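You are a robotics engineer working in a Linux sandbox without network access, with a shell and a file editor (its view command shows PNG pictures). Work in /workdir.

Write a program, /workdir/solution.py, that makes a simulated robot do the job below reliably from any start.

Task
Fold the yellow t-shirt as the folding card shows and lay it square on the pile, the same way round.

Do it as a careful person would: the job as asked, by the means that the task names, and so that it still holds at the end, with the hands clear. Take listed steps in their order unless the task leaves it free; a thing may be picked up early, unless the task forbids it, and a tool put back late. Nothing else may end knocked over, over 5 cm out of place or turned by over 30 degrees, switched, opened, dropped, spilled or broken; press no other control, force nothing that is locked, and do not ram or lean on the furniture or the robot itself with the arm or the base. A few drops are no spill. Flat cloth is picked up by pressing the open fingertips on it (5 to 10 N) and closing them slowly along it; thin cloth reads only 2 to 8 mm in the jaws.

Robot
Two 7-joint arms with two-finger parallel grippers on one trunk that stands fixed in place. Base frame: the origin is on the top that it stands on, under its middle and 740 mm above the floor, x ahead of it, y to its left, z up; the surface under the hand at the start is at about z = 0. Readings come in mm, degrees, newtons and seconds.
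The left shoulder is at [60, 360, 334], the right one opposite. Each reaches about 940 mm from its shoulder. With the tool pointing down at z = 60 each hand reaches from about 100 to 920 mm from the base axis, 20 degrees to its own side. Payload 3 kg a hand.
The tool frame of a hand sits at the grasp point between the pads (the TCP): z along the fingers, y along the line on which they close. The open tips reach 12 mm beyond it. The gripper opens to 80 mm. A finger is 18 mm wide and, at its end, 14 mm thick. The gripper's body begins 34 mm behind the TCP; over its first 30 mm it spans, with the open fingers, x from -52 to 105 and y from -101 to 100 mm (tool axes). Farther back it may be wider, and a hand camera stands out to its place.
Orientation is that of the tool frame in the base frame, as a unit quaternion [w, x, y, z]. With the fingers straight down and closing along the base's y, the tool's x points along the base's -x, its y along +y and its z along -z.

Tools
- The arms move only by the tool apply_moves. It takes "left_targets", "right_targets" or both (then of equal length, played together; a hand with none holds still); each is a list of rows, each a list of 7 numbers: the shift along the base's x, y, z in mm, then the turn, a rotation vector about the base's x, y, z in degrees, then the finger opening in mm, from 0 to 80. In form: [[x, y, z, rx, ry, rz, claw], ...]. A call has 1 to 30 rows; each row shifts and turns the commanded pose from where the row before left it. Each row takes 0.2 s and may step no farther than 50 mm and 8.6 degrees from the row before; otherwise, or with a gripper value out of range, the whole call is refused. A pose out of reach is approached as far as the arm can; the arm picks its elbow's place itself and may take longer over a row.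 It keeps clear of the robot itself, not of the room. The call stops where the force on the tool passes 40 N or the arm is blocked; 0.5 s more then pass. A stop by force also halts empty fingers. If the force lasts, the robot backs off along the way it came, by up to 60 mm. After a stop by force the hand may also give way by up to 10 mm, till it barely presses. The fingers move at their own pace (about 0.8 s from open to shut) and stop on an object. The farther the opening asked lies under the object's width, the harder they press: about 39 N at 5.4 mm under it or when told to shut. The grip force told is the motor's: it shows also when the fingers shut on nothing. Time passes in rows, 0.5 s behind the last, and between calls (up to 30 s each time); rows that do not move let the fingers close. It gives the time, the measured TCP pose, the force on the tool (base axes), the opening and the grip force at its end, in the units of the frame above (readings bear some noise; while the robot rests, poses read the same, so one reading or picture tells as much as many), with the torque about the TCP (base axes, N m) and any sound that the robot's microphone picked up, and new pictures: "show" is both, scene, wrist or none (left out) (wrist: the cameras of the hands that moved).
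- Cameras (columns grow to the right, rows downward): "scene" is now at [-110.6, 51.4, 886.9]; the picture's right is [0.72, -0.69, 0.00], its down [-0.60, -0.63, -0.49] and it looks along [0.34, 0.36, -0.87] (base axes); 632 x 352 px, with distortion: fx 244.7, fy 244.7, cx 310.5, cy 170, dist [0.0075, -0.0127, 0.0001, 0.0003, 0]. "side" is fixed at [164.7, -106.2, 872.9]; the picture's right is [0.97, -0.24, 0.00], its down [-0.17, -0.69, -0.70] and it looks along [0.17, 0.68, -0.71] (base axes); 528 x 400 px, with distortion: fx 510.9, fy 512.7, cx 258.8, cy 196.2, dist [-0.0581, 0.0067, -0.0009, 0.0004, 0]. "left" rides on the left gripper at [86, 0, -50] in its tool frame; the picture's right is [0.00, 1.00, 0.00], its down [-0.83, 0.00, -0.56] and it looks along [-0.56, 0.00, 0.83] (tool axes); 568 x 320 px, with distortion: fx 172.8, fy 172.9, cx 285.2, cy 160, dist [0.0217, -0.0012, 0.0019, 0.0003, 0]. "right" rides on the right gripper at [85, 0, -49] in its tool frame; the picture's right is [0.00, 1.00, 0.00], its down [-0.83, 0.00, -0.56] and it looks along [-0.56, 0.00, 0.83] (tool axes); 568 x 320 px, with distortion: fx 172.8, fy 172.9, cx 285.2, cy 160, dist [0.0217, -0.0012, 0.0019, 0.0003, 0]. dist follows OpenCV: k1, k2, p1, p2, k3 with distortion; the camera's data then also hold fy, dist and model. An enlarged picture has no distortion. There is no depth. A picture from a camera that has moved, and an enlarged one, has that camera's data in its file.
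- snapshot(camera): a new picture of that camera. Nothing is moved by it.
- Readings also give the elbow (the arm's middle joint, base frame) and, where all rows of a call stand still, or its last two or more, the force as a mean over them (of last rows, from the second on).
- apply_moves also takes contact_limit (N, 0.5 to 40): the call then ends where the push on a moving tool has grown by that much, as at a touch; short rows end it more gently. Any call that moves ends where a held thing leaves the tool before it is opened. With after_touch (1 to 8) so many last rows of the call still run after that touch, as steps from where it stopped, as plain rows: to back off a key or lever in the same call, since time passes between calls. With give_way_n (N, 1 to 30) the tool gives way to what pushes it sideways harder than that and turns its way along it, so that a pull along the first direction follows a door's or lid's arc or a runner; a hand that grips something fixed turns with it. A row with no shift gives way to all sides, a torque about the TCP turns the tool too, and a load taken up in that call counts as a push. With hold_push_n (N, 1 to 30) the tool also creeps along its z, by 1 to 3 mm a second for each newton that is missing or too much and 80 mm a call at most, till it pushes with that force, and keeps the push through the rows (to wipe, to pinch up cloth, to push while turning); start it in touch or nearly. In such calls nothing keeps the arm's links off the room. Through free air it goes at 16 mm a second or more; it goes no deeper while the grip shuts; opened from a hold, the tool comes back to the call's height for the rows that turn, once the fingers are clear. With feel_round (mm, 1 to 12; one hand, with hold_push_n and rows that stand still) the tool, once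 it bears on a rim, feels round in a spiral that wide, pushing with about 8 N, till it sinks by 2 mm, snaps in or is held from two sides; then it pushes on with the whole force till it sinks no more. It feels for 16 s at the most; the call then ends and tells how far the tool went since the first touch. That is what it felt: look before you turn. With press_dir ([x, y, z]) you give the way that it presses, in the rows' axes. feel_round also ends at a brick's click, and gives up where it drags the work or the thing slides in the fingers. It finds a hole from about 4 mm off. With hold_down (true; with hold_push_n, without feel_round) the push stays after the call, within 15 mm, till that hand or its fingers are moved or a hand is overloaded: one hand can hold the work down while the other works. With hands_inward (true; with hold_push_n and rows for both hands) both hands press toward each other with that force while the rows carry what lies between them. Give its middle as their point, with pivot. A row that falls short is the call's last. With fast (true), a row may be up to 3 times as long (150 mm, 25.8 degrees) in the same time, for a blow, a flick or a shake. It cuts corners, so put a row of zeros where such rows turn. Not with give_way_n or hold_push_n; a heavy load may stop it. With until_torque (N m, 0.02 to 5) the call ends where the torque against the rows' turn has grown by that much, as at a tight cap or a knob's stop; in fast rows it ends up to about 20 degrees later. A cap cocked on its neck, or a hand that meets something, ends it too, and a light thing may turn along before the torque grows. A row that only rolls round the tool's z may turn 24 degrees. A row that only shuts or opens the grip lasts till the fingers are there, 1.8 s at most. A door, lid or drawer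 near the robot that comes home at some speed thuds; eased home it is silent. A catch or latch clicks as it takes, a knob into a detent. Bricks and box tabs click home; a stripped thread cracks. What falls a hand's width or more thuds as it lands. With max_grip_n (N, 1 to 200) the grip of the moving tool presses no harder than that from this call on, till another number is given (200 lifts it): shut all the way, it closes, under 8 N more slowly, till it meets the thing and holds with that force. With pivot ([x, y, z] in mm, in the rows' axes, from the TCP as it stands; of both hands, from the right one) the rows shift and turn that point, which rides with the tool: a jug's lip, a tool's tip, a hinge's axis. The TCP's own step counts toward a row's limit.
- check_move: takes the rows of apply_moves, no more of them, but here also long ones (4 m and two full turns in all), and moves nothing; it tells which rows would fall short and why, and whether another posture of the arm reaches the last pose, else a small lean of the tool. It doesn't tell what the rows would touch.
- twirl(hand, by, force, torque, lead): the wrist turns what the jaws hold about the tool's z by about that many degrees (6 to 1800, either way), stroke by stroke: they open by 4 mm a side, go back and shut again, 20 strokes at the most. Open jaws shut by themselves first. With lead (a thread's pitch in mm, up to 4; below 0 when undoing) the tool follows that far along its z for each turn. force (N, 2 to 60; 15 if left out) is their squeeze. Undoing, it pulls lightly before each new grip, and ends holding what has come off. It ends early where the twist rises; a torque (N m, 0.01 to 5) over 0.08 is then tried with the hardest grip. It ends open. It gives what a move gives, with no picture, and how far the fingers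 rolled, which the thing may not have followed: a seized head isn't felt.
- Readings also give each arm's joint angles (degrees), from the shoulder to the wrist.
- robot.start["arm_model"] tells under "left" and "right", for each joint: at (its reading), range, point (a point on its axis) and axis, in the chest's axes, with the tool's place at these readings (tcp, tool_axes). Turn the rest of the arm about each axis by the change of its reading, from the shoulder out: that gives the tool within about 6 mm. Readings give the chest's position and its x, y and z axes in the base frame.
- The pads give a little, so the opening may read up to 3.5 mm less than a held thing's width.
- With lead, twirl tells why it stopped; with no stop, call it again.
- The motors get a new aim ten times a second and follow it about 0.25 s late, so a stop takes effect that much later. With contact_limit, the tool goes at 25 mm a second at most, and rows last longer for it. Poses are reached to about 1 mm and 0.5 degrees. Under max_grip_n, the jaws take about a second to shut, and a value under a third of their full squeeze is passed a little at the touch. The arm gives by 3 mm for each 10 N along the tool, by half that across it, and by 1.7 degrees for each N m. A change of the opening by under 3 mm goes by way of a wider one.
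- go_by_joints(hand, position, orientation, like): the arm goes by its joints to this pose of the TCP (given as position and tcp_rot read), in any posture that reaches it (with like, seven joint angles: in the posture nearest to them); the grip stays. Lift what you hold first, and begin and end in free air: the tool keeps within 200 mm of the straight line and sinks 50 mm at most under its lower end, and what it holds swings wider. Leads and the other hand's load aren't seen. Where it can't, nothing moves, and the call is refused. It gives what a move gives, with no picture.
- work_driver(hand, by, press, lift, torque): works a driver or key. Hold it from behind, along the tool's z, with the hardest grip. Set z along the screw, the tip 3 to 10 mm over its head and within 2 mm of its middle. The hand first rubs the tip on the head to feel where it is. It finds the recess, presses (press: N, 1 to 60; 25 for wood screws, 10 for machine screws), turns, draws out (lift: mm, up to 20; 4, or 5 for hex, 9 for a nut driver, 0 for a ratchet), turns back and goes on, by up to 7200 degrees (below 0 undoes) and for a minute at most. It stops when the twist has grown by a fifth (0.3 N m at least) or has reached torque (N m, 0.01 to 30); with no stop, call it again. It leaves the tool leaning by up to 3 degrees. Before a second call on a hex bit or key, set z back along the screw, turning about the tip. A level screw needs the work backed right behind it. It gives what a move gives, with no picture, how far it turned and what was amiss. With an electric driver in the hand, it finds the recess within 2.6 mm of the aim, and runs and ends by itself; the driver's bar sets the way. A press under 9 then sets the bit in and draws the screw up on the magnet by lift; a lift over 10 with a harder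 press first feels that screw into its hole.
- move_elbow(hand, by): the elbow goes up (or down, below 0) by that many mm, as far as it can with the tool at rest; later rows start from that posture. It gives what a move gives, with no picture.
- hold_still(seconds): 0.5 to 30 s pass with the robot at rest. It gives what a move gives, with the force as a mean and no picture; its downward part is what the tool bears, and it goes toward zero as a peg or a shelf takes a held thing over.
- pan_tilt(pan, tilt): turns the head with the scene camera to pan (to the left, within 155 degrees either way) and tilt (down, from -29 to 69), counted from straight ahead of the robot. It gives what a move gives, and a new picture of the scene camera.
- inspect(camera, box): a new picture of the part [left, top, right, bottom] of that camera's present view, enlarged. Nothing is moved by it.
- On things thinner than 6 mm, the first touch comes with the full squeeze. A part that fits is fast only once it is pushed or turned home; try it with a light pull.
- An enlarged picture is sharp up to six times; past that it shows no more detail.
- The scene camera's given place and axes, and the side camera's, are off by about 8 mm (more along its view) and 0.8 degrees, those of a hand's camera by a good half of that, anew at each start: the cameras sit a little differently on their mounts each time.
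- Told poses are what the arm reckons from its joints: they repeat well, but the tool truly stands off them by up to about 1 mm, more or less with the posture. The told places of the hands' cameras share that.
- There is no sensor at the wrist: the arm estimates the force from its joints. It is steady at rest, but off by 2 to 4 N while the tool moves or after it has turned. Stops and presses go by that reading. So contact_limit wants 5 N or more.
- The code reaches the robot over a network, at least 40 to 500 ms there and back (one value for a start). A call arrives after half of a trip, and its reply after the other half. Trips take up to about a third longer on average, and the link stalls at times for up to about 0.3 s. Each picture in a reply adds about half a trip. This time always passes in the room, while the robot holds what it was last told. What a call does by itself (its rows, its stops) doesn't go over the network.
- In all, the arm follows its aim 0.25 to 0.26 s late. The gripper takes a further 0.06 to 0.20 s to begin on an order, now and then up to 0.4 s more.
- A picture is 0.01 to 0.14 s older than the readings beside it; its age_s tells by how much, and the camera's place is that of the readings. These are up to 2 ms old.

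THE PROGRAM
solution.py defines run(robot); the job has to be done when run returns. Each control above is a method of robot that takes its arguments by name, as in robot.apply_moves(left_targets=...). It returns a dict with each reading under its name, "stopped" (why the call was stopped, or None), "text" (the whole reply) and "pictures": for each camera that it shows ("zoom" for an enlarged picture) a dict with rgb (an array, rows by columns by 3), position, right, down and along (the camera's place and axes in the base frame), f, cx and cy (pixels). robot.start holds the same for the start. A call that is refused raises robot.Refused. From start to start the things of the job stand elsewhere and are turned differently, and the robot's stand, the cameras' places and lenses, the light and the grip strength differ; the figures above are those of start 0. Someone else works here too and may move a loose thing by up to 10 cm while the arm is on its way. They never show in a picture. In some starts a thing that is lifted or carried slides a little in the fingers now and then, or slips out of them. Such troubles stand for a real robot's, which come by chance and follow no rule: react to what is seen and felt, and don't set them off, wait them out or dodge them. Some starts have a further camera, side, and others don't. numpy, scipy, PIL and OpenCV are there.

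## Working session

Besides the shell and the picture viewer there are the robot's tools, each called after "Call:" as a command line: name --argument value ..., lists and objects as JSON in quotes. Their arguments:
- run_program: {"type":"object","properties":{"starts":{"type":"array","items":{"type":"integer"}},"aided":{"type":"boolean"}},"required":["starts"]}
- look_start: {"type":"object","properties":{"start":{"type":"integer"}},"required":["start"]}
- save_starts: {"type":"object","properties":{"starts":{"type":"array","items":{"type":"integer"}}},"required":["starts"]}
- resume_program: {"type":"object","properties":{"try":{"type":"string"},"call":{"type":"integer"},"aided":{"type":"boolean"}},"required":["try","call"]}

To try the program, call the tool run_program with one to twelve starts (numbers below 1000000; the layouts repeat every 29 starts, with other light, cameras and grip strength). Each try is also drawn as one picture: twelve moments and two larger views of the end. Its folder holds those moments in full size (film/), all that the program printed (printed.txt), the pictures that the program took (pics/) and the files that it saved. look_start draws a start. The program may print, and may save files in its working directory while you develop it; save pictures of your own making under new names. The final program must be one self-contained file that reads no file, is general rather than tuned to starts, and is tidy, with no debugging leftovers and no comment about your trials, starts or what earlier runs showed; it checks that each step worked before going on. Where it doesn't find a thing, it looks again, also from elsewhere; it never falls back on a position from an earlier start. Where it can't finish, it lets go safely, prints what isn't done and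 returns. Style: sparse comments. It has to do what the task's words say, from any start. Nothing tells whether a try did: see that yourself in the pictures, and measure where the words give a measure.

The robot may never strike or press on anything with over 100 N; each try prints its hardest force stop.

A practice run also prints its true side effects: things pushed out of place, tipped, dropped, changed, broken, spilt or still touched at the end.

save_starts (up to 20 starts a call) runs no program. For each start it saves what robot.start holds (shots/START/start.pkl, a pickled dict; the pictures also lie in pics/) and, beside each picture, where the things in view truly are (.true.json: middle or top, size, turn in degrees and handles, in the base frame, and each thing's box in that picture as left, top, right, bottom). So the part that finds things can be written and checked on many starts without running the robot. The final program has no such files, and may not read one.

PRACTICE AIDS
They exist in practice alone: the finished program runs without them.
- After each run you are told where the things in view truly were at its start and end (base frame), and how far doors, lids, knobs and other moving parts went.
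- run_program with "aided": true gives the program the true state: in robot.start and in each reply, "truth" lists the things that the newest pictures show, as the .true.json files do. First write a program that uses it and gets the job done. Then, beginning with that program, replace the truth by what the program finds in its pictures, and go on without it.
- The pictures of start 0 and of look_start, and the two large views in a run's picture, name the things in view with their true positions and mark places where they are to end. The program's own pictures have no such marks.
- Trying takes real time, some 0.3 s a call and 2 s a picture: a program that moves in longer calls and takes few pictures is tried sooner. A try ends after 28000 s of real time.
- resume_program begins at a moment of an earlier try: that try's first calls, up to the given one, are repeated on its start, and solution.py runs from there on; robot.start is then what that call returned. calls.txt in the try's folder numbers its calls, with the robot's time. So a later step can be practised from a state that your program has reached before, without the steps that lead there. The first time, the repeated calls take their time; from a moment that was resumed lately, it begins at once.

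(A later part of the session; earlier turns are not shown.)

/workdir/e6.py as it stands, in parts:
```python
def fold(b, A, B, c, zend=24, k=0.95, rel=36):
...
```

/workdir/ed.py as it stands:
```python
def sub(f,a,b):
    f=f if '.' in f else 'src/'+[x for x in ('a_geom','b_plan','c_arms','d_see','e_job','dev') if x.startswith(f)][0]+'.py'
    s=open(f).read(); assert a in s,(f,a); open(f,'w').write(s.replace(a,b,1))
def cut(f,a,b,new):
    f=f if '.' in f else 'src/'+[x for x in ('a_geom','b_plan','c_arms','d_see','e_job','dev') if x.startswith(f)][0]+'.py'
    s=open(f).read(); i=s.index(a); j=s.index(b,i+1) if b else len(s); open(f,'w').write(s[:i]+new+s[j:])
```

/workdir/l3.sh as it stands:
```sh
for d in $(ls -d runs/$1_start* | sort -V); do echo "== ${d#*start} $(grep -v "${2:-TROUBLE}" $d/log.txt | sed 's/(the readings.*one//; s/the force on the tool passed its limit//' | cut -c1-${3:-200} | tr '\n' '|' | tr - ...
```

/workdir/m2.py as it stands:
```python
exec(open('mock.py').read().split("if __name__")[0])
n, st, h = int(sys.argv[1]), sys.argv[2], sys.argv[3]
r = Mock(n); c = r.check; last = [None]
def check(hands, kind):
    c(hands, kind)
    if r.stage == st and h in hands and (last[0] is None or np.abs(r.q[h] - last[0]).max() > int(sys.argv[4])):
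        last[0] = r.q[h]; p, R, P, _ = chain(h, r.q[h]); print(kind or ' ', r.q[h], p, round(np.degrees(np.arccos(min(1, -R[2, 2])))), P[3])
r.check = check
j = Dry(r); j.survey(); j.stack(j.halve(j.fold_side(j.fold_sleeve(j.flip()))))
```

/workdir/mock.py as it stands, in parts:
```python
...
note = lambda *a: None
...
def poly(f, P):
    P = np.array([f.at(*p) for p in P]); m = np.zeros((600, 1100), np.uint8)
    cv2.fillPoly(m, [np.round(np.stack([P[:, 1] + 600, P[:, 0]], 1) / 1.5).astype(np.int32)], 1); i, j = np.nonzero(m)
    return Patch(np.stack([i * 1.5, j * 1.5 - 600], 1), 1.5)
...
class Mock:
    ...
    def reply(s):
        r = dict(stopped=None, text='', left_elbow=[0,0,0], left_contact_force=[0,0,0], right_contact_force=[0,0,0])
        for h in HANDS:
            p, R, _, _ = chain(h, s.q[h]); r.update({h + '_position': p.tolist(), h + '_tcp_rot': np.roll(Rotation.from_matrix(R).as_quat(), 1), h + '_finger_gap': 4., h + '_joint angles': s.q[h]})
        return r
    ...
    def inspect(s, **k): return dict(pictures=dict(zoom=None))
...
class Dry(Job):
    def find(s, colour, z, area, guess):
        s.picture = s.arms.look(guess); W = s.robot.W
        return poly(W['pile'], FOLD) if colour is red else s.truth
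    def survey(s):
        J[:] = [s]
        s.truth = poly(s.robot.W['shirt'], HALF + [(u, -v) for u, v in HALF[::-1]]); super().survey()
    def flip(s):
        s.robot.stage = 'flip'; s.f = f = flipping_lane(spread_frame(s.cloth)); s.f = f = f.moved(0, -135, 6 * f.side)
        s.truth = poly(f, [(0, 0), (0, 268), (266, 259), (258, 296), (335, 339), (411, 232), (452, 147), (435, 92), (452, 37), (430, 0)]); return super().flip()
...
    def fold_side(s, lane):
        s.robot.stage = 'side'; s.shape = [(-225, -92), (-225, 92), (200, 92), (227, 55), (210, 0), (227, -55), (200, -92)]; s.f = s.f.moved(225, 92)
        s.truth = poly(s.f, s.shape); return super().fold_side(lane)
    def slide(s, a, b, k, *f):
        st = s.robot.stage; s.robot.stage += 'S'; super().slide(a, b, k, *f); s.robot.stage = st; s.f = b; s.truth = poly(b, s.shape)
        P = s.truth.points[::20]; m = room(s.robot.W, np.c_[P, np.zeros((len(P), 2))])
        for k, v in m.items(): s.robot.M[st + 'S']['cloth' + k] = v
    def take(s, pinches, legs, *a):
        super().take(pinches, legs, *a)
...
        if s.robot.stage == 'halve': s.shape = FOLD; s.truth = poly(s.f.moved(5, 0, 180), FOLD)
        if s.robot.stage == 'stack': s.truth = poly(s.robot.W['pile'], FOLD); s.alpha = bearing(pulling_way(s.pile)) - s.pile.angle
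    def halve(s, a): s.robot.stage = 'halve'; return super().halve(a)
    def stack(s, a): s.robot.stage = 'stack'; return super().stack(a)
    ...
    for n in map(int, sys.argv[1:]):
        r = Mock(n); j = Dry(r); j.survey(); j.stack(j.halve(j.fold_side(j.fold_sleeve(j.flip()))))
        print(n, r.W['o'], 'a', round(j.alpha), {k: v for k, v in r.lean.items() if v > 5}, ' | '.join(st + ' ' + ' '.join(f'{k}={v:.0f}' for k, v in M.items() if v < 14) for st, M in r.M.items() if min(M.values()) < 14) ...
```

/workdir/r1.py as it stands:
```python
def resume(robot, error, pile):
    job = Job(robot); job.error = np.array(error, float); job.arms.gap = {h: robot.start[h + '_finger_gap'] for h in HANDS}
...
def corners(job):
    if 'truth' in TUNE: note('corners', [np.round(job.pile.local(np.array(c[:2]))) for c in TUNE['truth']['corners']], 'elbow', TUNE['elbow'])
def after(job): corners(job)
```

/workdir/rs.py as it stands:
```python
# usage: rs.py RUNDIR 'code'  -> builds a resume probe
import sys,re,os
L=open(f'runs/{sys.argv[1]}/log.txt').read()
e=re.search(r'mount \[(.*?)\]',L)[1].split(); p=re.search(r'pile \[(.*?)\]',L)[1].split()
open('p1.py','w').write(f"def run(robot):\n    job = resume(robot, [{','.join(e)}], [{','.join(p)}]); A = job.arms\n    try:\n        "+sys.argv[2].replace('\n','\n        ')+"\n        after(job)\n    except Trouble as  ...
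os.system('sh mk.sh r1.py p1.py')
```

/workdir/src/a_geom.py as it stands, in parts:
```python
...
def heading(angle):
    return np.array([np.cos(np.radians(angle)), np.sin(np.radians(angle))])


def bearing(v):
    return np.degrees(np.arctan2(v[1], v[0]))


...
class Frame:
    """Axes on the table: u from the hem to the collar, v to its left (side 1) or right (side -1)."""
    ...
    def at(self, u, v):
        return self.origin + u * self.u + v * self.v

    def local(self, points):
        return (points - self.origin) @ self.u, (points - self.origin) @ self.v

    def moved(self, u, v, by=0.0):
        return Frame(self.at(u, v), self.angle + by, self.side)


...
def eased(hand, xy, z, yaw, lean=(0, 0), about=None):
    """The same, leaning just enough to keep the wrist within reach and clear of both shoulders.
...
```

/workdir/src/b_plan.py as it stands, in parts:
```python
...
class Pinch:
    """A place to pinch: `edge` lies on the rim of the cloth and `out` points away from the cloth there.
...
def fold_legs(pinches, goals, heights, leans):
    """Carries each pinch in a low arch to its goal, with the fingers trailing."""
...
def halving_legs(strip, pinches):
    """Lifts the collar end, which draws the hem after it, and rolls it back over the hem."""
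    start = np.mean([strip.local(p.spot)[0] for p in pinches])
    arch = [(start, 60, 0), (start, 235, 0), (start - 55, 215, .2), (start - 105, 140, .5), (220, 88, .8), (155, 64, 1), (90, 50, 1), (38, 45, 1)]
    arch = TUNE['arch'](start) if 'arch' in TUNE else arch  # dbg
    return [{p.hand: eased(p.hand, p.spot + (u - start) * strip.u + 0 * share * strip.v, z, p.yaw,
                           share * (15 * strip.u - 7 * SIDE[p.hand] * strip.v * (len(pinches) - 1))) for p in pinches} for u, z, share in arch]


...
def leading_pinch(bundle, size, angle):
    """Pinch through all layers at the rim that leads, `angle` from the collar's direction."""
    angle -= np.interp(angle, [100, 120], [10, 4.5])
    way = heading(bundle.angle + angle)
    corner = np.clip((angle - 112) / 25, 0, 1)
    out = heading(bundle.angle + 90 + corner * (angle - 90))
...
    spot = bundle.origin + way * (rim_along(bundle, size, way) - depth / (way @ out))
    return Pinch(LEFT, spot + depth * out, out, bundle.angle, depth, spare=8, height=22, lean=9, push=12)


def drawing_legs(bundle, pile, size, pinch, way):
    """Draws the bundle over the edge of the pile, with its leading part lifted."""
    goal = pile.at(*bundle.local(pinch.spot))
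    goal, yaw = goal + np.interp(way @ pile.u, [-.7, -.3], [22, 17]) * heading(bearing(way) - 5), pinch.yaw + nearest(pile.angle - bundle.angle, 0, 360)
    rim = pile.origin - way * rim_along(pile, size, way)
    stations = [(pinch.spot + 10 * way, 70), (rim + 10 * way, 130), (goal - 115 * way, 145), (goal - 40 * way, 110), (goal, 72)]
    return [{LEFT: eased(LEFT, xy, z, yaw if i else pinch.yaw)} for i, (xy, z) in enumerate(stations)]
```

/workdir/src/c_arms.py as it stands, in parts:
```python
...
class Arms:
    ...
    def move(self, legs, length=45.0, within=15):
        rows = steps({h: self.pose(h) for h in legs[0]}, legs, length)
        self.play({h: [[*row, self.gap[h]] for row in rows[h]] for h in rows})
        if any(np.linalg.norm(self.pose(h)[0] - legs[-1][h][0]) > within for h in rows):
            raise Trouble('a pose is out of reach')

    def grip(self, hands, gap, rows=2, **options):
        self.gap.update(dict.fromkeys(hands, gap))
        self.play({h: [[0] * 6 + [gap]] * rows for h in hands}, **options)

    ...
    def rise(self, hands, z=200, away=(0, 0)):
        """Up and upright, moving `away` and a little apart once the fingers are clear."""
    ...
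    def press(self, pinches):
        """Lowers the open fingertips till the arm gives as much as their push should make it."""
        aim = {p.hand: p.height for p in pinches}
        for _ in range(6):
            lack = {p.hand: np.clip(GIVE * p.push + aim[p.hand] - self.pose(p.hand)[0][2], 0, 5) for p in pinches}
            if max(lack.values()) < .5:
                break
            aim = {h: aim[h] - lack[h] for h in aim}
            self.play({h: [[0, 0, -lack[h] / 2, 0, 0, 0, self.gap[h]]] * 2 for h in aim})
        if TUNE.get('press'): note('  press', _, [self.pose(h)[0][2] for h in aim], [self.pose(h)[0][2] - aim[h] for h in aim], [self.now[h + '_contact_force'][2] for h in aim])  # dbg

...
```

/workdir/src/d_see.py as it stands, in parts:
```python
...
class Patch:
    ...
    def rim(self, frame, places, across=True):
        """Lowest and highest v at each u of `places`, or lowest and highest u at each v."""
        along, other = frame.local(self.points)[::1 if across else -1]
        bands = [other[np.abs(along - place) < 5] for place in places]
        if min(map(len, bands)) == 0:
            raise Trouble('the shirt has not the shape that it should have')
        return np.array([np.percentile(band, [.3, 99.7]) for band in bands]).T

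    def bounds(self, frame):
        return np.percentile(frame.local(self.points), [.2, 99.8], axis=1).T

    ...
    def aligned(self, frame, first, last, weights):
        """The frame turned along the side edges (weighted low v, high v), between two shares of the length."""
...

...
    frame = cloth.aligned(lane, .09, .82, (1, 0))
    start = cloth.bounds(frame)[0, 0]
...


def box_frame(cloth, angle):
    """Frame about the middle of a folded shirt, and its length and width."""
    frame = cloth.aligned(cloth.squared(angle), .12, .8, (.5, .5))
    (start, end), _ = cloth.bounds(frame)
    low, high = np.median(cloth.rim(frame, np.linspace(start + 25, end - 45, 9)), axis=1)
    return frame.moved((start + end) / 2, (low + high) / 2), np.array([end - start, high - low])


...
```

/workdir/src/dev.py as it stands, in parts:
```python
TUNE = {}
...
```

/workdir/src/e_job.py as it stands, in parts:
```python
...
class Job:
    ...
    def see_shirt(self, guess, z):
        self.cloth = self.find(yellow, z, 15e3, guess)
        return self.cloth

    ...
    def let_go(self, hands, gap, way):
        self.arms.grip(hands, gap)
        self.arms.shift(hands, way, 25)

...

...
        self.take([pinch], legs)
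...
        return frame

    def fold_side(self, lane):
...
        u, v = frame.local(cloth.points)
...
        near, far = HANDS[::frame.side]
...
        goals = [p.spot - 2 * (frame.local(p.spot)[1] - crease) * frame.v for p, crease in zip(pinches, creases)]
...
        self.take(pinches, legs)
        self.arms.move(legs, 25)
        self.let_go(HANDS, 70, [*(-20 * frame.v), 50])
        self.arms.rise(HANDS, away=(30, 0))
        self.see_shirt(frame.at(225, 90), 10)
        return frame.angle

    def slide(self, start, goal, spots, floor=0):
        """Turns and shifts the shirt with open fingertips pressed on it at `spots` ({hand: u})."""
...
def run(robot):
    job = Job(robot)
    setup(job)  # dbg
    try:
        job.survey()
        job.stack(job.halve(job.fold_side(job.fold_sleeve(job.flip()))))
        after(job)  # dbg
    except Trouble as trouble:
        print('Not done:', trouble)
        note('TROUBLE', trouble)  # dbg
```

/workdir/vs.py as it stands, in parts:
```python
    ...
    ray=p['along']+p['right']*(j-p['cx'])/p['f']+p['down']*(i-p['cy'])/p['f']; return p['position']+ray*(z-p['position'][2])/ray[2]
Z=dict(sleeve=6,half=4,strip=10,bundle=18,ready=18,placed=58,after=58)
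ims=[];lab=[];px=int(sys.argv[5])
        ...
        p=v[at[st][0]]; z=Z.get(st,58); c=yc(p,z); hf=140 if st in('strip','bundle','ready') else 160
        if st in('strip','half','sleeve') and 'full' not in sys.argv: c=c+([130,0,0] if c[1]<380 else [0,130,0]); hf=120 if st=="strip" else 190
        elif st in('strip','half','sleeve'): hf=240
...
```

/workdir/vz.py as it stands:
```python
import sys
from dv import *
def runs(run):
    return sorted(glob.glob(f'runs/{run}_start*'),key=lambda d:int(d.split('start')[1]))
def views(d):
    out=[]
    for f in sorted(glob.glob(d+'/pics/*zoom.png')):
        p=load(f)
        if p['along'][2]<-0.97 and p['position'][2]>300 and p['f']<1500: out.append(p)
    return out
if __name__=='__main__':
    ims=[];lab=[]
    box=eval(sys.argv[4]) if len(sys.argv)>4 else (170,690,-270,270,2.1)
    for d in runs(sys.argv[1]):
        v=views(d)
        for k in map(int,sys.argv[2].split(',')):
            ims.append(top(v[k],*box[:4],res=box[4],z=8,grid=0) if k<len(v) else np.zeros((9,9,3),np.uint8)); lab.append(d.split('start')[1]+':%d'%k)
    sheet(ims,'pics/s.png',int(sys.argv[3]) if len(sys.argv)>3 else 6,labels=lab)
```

```bash
cd /workdir; sh l3.sh 037 'TROUBLE\|mount\|spread\|^pile\|top 8.0\|ready' 150 | sed 's/|half[^|]*collar/|collar/; s/|strip \[[^]]*\] [-0-9.]*/|strip/; s/|bundle \[[^]]*\]/|bundle/'; python vs.py 037 all bundle,placed 8 220
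```

```text
== 1  press 3 [14.9 14] [1.5 2.4] [4.4 5.2]|shut [3 3.7]|top 34|collar 90|press 4 [15.1 15.7] [1.4 2.4] [2.2 4.7]|shut [3.7 4.3]|top 44|strip [430 186] [[183 188 186 183 182]]|press 3 [15.5 17.6] [2.4 2.4] [6.1 4]|shut [4.4 6.2]|top 41|top 41|bundle 182 [217 190] [[217 195]]|top 41|top 41|press 3 [18.1] [3.4] [16]|shut [10]|lower [-0.2 -1.5 8.3]|top 81|placed [-2.7 8.3] -2.6 [219 192] [[-113 106] [-97 106]]|corners [[-100 109] [-109 -85] [95 -98] [97 84]] elbow 453|
== 2  press 2 [14.2 14.1] [1.2 2.3] [10.6 2.4]|shut [3.4 2.8]|top 37|collar 88|press 2 [14.5 15.3] [1.3 2.2] [5.2 3.2]|shut [2.5 4]|top 52|strip [431 186] [[182 188 188 188 188]]|press 4 [15.2 15.4] [2.3 2.4] [8.8 5.2]|shut [4 5.9]|top 45|top 45|bundle 179 [229 190] [[229 192]]|top 45|top 43|press 3 [18.6] [3.5] [8.7]|shut [6.5]|lower [0.8 1.4 2.4]|top 76|placed [-13.9 -10.1] -6.6 [227 192] [[-130 99] [-111 93]]|corners [[-134 -90] [84 -104] [85 74] [-99 95]] elbow 415|
== 4  press 3 [14.6 13.6] [1.4 2.3] [6.7 5.2]|shut [4.9 3.2]|top 38|collar 95|press 4 [15.1 14.8] [1.5 2.4] [2.4 4]|shut [2.7 3.6]|top 44|strip [432 189] [[182 191 191 188 186]]|press 3 [14.8 15.3] [2.3 2.3] [3.4 3.3]|shut [4.9 5.8]|top 48|top 48|bundle 180 [213 191] [[213 192]]|top 48|top 46|press 3 [18.3] [3.5] [12.1]|shut [7.6]|lower [-0.8 -1.9 10.7]|top 86|placed [-12.8 1.6] -6.7 [215 192] [[-122 93] [-98 104]]|corners [[-91 112] [-122 -72] [63 -97] [83 90]] elbow 447|
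== 8  press 2 [14.9 13.7] [1.6 2.1] [3.5 4.8]|shut [4.6 2.9]|top 31|collar 91|press 2 [16.1 15.2] [1.5 2.3] [1.4 3.2]|shut [2.4 3.6]|top 38|strip [434 191] [[188 196 195 190 188]]|press 3 [15.3 15.7] [2.4 2.2] [5.9 4.7]|shut [4.9 5.9]|top 43|top 43|bundle 177 [219 192] [[219 192]]|top 43|top 40|press 2 [18] [3.2] [10.7]|shut [6.2]|lower [0.3 -0.9 6.3]|top 88|placed [2.2 -0.4] 2.6 [216 198] [[-104 111] [-99 104]]|corners [[-82 90] [-103 -91] [86 -95] [91 107]] elbow 396|
== 12  press 3 [14.5 14.1] [1.3 2.3] [3.9 4.5]|shut [3.2 3.2]|top 34|collar 86|press 2 [14.7 15.4] [1.2 2.1] [3 4.4]|shut [3.5 4]|top 42|strip [436 189] [[182 189 191 188 186]]|press 4 [14.6 15] [2.2 2.4] [5.4 7.2]|shut [5 6]|top 51|top 51|bundle 177 [213 186] [[213 192]]|top 51|top 45|press 3 [18.6] [3.5] [10.3]|shut [3.5]|lower [1.1 -0.1 2.4]|top 85|placed [-7.7 -21] -8.8 [216 193] [[-123 106] [-125 83]]|corners [[-125 -104] [77 -129] [84 63] [-90 78]] elbow 440|
== 13  press 4 [15.3 14.2] [1.5 2.4] [-0.3 5.7]|shut [4.2 3.8]|top 32|collar 90|press 2 [14.7 15.7] [1.1 2.4] [3.8 4.7]|shut [3 3.8]|top 46|strip [435 188] [[184 192 189 185 182]]|press 3 [15 15.3] [2.2 2.2] [4.3 1]|shut [5.2 4.9]|top 42|top 42|bundle 178 [229 192] [[229 199]]|top 42|top 35|press 3 [18.3] [3.5] [10.1]|shut [8.6]|lower [1.1 0.7 6.8]|top 80|placed [-4.2 0] -0.6 [230 190] [[-120 111] [-96 106]]|corners [[-107 99] [-120 -93] [105 -81] [90 89]] elbow 400|
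== 14  press 2 [14.5 14] [1.1 2.3] [4.5 4.4]|shut [3.6 3.4]|top 36|collar 87|press 3 [14.8 15.7] [1.1 2.4] [3.4 3.9]|shut [3.2 4.3]|top 48|strip [435 185] [[180 186 188 183 183]]|press 4 [15.3 15.2] [2.4 2.2] [6.1 6.4]|shut [5.7 6.2]|top 47|top 47|bundle 177 [221 191] [[221 211]]|top 47|top 43|press 3 [18.2] [3.4] [15.6]|shut [7.8]|lower [0.2 1.2 5.7]|top 84|placed [5.1 -4.4] 4.3 [218 193] [[-106 116] [-119 95]]|corners [[-103 80] [-86 -109] [97 -93] [77 97]] elbow 579|
== 17  press 3 [15 14.1] [1.5 2.3] [3.2 5.1]|shut [4.8 4.2]|top 39|collar 97|press 2 [14.6 14.3] [1.1 2.1] [4.8 4.8]|shut [3.9 4.2]|top 41|strip [431 190] [[188 191 191 189 189]]|press 3 [16.8 14.8] [2.4 2.3] [7.6 3.4]|shut [4.2 4.5]|top 41|top 41|bundle 182 [226 194] [[226 210]]|top 41|top 40|press 2 [19.7] [3.5] [4.6]|shut [6.9]|lower [-0.7 0.6 2]|top 78|placed [14.2 -30] -18.4 [217 251] [[-117 108] [-175 102]]|corners [[-121 -106] [-27 -209] [100 75] [-37 111]] elbow 374|
== 20  press 3 [15 13.9] [1.2 2.4] [2 7.1]|shut [4.4 3.7]|top 32|collar 86|press 3 [14.8 15.5] [1.3 2.4] [1.5 4.8]|shut [3.1 3.3]|top 45|strip [434 186] [[186 188 186 185 183]]|press 3 [15 15.5] [2.4 2.2] [-1.2 3.7]|shut [4.8 5.7]|top 44|top 44|bundle 183 [216 190] [[216 199]]|top 44|top 40|press 3 [18] [3.6] [22]|shut [6.4]|lower [1.8 0.6 4.6]|top 81|placed [-10.1 -10.3] -4.7 [218 190] [[-119 98] [-112 88]]|corners [[-110 -99] [88 -93] [88 75] [-102 88]] elbow 488|
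== 23  press 2 [15.1 14.4] [1.3 2.2] [3.1 3.9]|shut [4 3.8]|top 30|collar 88|press 2 [15.2 15.7] [1.1 2.4] [3.8 2]|shut [3 4]|top 39|strip [433 191] [[188 194 194 188 186]]|press 4 [15.1 16] [2.4 2.4] [3.6 3]|shut [4 4.5]|top 49|top 49|bundle 174 [221 191] [[221 214]]|top 49|top 39|press 3 [18.5] [3.3] [9.4]|shut [8.5]|lower [-0.8 -0.7 11.8]|top 81|placed [-2.9 4.1] -1.1 [218 188] [[-112 105] [-103 101]]|corners [[-101 102] [-105 -89] [104 -66] [90 96]] elbow 429|
== 25  press 3 [15.2 14.2] [1.5 2.4] [2.4 4.6]|shut [3.6 3]|top 28|collar 85|press 2 [14.9 15.6] [1.1 2.4] [2.4 6.7]|shut [3.9 3.6]|top 36|strip [434 186] [[186 188 188 185 182]]|press 3 [15 15.4] [2.3 2.3] [9.9 4.6]|shut [5.4 6.3]|top 37|top 37|bundle 180 [220 201] [[220 222]]|top 37|top 35|press 3 [18.8] [3.5] [13]|shut [6.6]|lower [2.6 0.4 2.5]|top 75|placed [-8.8 -6.5] -3.9 [218 196] [[-116 100] [-113 93]]|corners [[-114 -96] [93 -95] [82 84] [-105 93]] elbow 474|
== 26  press 2 [14.9 14] [1.2 2.3] [5.3 6.8]|shut [3.4 3.4]|top 35|collar 89|press 2 [14.9 15.8] [1.4 2] [4 4]|shut [3.8 3.4]|top 43|strip [433 187] [[186 191 188 184 181]]|press 3 [15.5 15.1] [2.4 2.1] [3.3 3.7]|shut [4.9 5.7]|top 37|top 37|bundle 185 [225 188] [[225 189]]|top 37|top 35|press 3 [17.8] [3.6] [12.2]|shut [7.6]|lower [0.7 -1.4 4.4]|top 79|placed [-13 7.9] -8 [226 190] [[-125 99] [-92 116]]|corners [[-124 -76] [78 -93] [92 85] [-108 120]] elbow 379|
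```

View /workdir/pics/s.png

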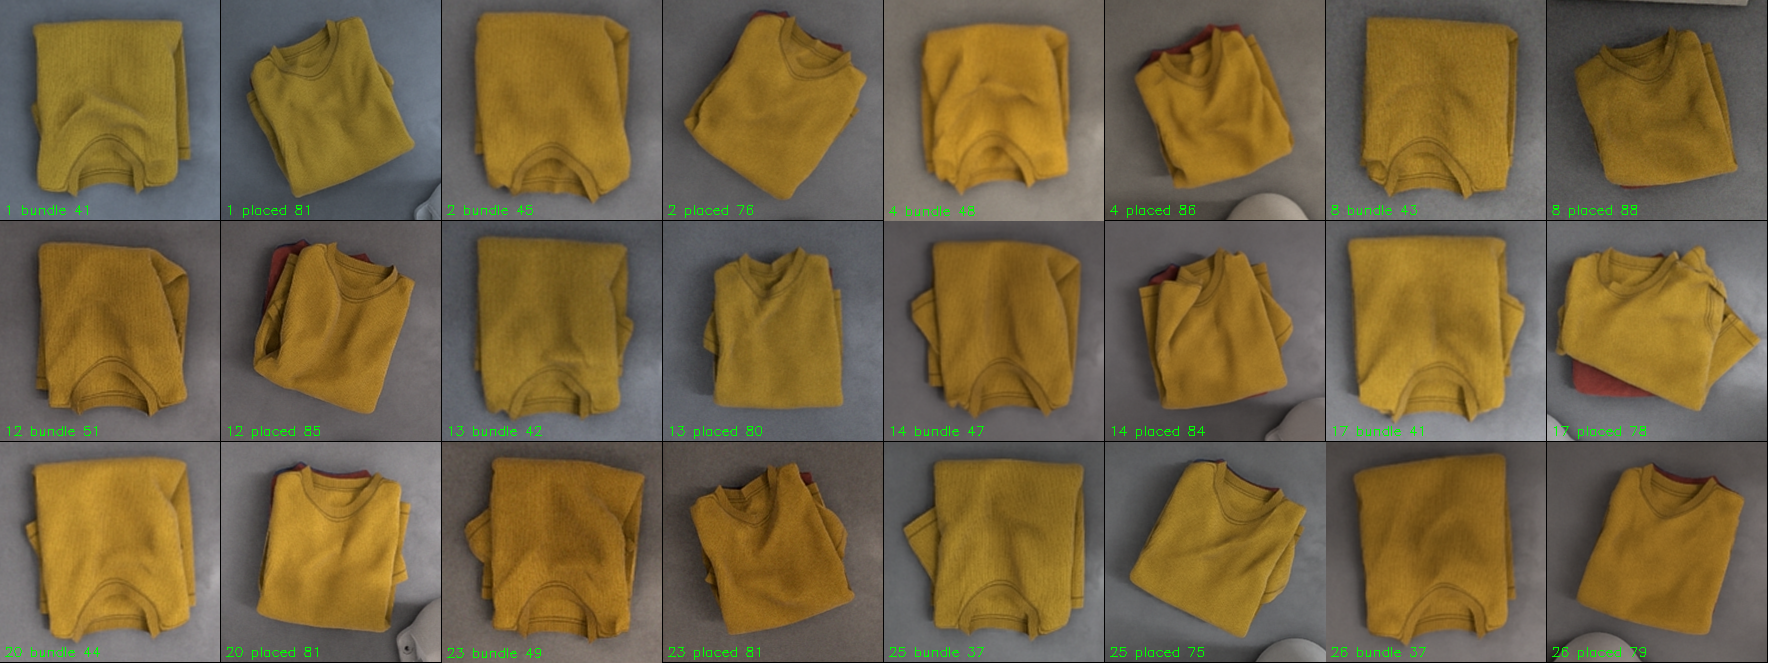

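```bash
cd /workdir; python - <<'E'
from ed import *
cut('e',"    def fold_side(","    def slide(",'''    def fold_sleeve(self, lane):
        frame = half_frame(self.cloth, lane)
        u, v = frame.local(self.cloth.points)
        side, tip = np.median(self.cloth.rim(frame, [25, 120, 200])[1]), np.percentile(v[u > 270], 99.8)
        note('half', frame.origin, frame.angle, u.max(), self.cloth.rim(frame, [25, 120, 220])[1], u[(u > 270) & (v > tip - 10)].mean(), tip, 'collar', np.mean(np.percentile(v[u > u.max() - 14], [0, 100])))  # dbg
        pinch = Pinch(HANDS[::frame.side][1], frame.at(u[(u > 270) & (v > tip - 10)].mean(), tip), frame.v, frame.angle, 32)
        goal = pinch.spot - 2 * (tip - pinch.depth - side + 3) * frame.v
        legs = fold_legs([pinch], [goal], [28], [15])
        legs.append({pinch.hand: eased(pinch.hand, goal - 45 * frame.v, 26, pinch.yaw, 15 * frame.v)})
        self.take([pinch], legs)
        self.arms.move(legs[:-1], 25)
        self.arms.grip([pinch.hand], 30)
        self.arms.move(legs[-1:], 14)
        self.arms.rise([pinch.hand])
        self.see_shirt(frame.at(225, 135), 6)
        return frame

    def fold_side(self, lane):
        cloth, frame = self.cloth, half_frame(self.cloth, lane)
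        u, v = frame.local(cloth.points)
        side, root = cloth.rim(frame, [25, 355])[1]
        note('sleeve', side, cloth.rim(frame, [270, 300, 330, 355, 380])[1])  # dbg
        near, far = HANDS[::frame.side]
        pinches = [Pinch(near, frame.at(np.percentile(u[np.abs(v - side + 20) < 20], .3) + 18, side), frame.v, frame.angle + 180 * (abs(lane.angle) > 45), 32, lean=0, push=5),
                   Pinch(far, frame.at(355, root), frame.v, frame.angle, 34, 6, 18)]
        creases = self.size[1] + np.array(TUNE.get('crease', [10, 10]))
        goals = [p.spot - 2 * (frame.local(p.spot)[1] - crease) * frame.v for p, crease in zip(pinches, creases)]
        legs = fold_legs(pinches, goals, (45, 50), (30, 30))
        self.take(pinches, legs)
        self.arms.move(legs, 25)
        self.let_go(HANDS, 70, [*(-20 * frame.v), 50])
        self.arms.rise(HANDS, away=(30, 0))
        self.see_shirt(frame.at(225, 90), 10)
        return frame.angle

''')
sub('d',"def box_frame(",'''def half_frame(cloth, lane):
    """Frame of the shirt with one side folded in, from the hem's end of that fold."""
    frame = cloth.aligned(lane, .09, .82, (1, 0))
    start = cloth.bounds(frame)[0, 0]
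    return frame.moved(start, np.median(cloth.rim(frame, start + np.arange(40, 380, 20))[0]))


def box_frame(''')
sub('e',"job.fold_side(job.flip())","job.fold_side(job.fold_sleeve(job.flip()))")
sub('b',"[100, 120], [8, 2]","[100, 120], [10, 4.5]")
sub('b',"depth = 40 + 10 * corner","depth = 48 + 2 * corner")
sub('b',"goal + 20 * way,","goal + np.interp(way @ pile.u, [-.7, -.3], [22, 17]) * heading(bearing(way) - 5),")
sub('b',"3 * share * strip.v","0 * share * strip.v")
sub('c',"        note('  press'","        if TUNE.get('press'): note('  press'")
s=open('mock.py').read()
s=s.replace("left_contact_force=[0,0,0])","left_contact_force=[0,0,0], right_contact_force=[0,0,0])").replace("j.fold_side(j.flip())","j.fold_side(j.fold_sleeve(j.flip()))")
s=s.replace("    def fold_side(s, lane):","    def fold_sleeve(s, lane):\n        s.robot.stage = 'sleeve'; return super().fold_sleeve(lane)\n    def fold_side(s, lane):")
s=s.replace("        if s.robot.stage == 'halve':","        if s.robot.stage == 'sleeve': s.truth = poly(s.f, [(0, 0), (0, 268), (266, 259), (390, 255), (411, 232), (452, 147), (435, 92), (452, 37), (430, 0)])\n        if s.robot.stage == 'halve':")
s=s.replace("h + '_finger_gap': 4","h + '_finger_gap': 4.")
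s=s.replace("class Dry(Job):","Arms.press = lambda s, p: None\nclass Dry(Job):")
open('mock.py','w').write(s)
t=open('m2.py').read().replace("j.fold_side(j.flip())","j.fold_side(j.fold_sleeve(j.flip()))"); open('m2.py','w').write(t)
t=open('vs.py').read().replace("Z=dict(half=4,","Z=dict(sleeve=6,half=4,").replace("st in('strip','half')","st in('strip','half','sleeve')"); open('vs.py','w').write(t)
t=open('r1.py').read().replace("job.pile = Frame(pile, 0); return job","job.pile = Frame(pile, 0); job.size = np.array([212., 174]); job.arms.widest = max(375, pile[1] + 60); return job"); open('r1.py','w').write(t)
E
grep -n inspect runs/037_start25/calls.txt | head -7; grep half runs/037_start25/log.txt
python rs.py 037_start25 "job.see_shirt(np.array([450.,60]),4); job.stack(job.halve(job.fold_side(job.fold_sleeve(Frame([232,188],0,-1)))))"; python mock.py 3 8 9 0 7
```

```text
4:4 6.4 s inspect
6:6 12.4 s inspect
8:8 17.4 s inspect
10:10 20.0 s inspect
26:26 56.3 s inspect
39:39 83.5 s inspect
54:54 119.4 s inspect
half [231 198] 0.3 438 [251 251 252] 327 339 collar 85
3 [   0. -100.] a 96 {'stackl': 9} flip lwallJ=12 lpole=-7 rcard=3 lreach=-4 | sleeve armsJ=-105 arms=-65 | side lwallJ=3 lpole=4
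8 [0. 0.] a 100 {'stackl': 9} 
9 [  0. 300.] a 120 {'halver': 12, 'stackl': 9} flip armsJ=13 arms=8 | halve rfrontJ=-4 arms=-17
0 [  0. 450.] a 132 {'stackl': 9} halve lfan=7
7 [-50. 450.] a 132 {'stackl': 9} flip rfan=11 | side rleaf=-2 | halve lfan=-18 lreach=-12
```

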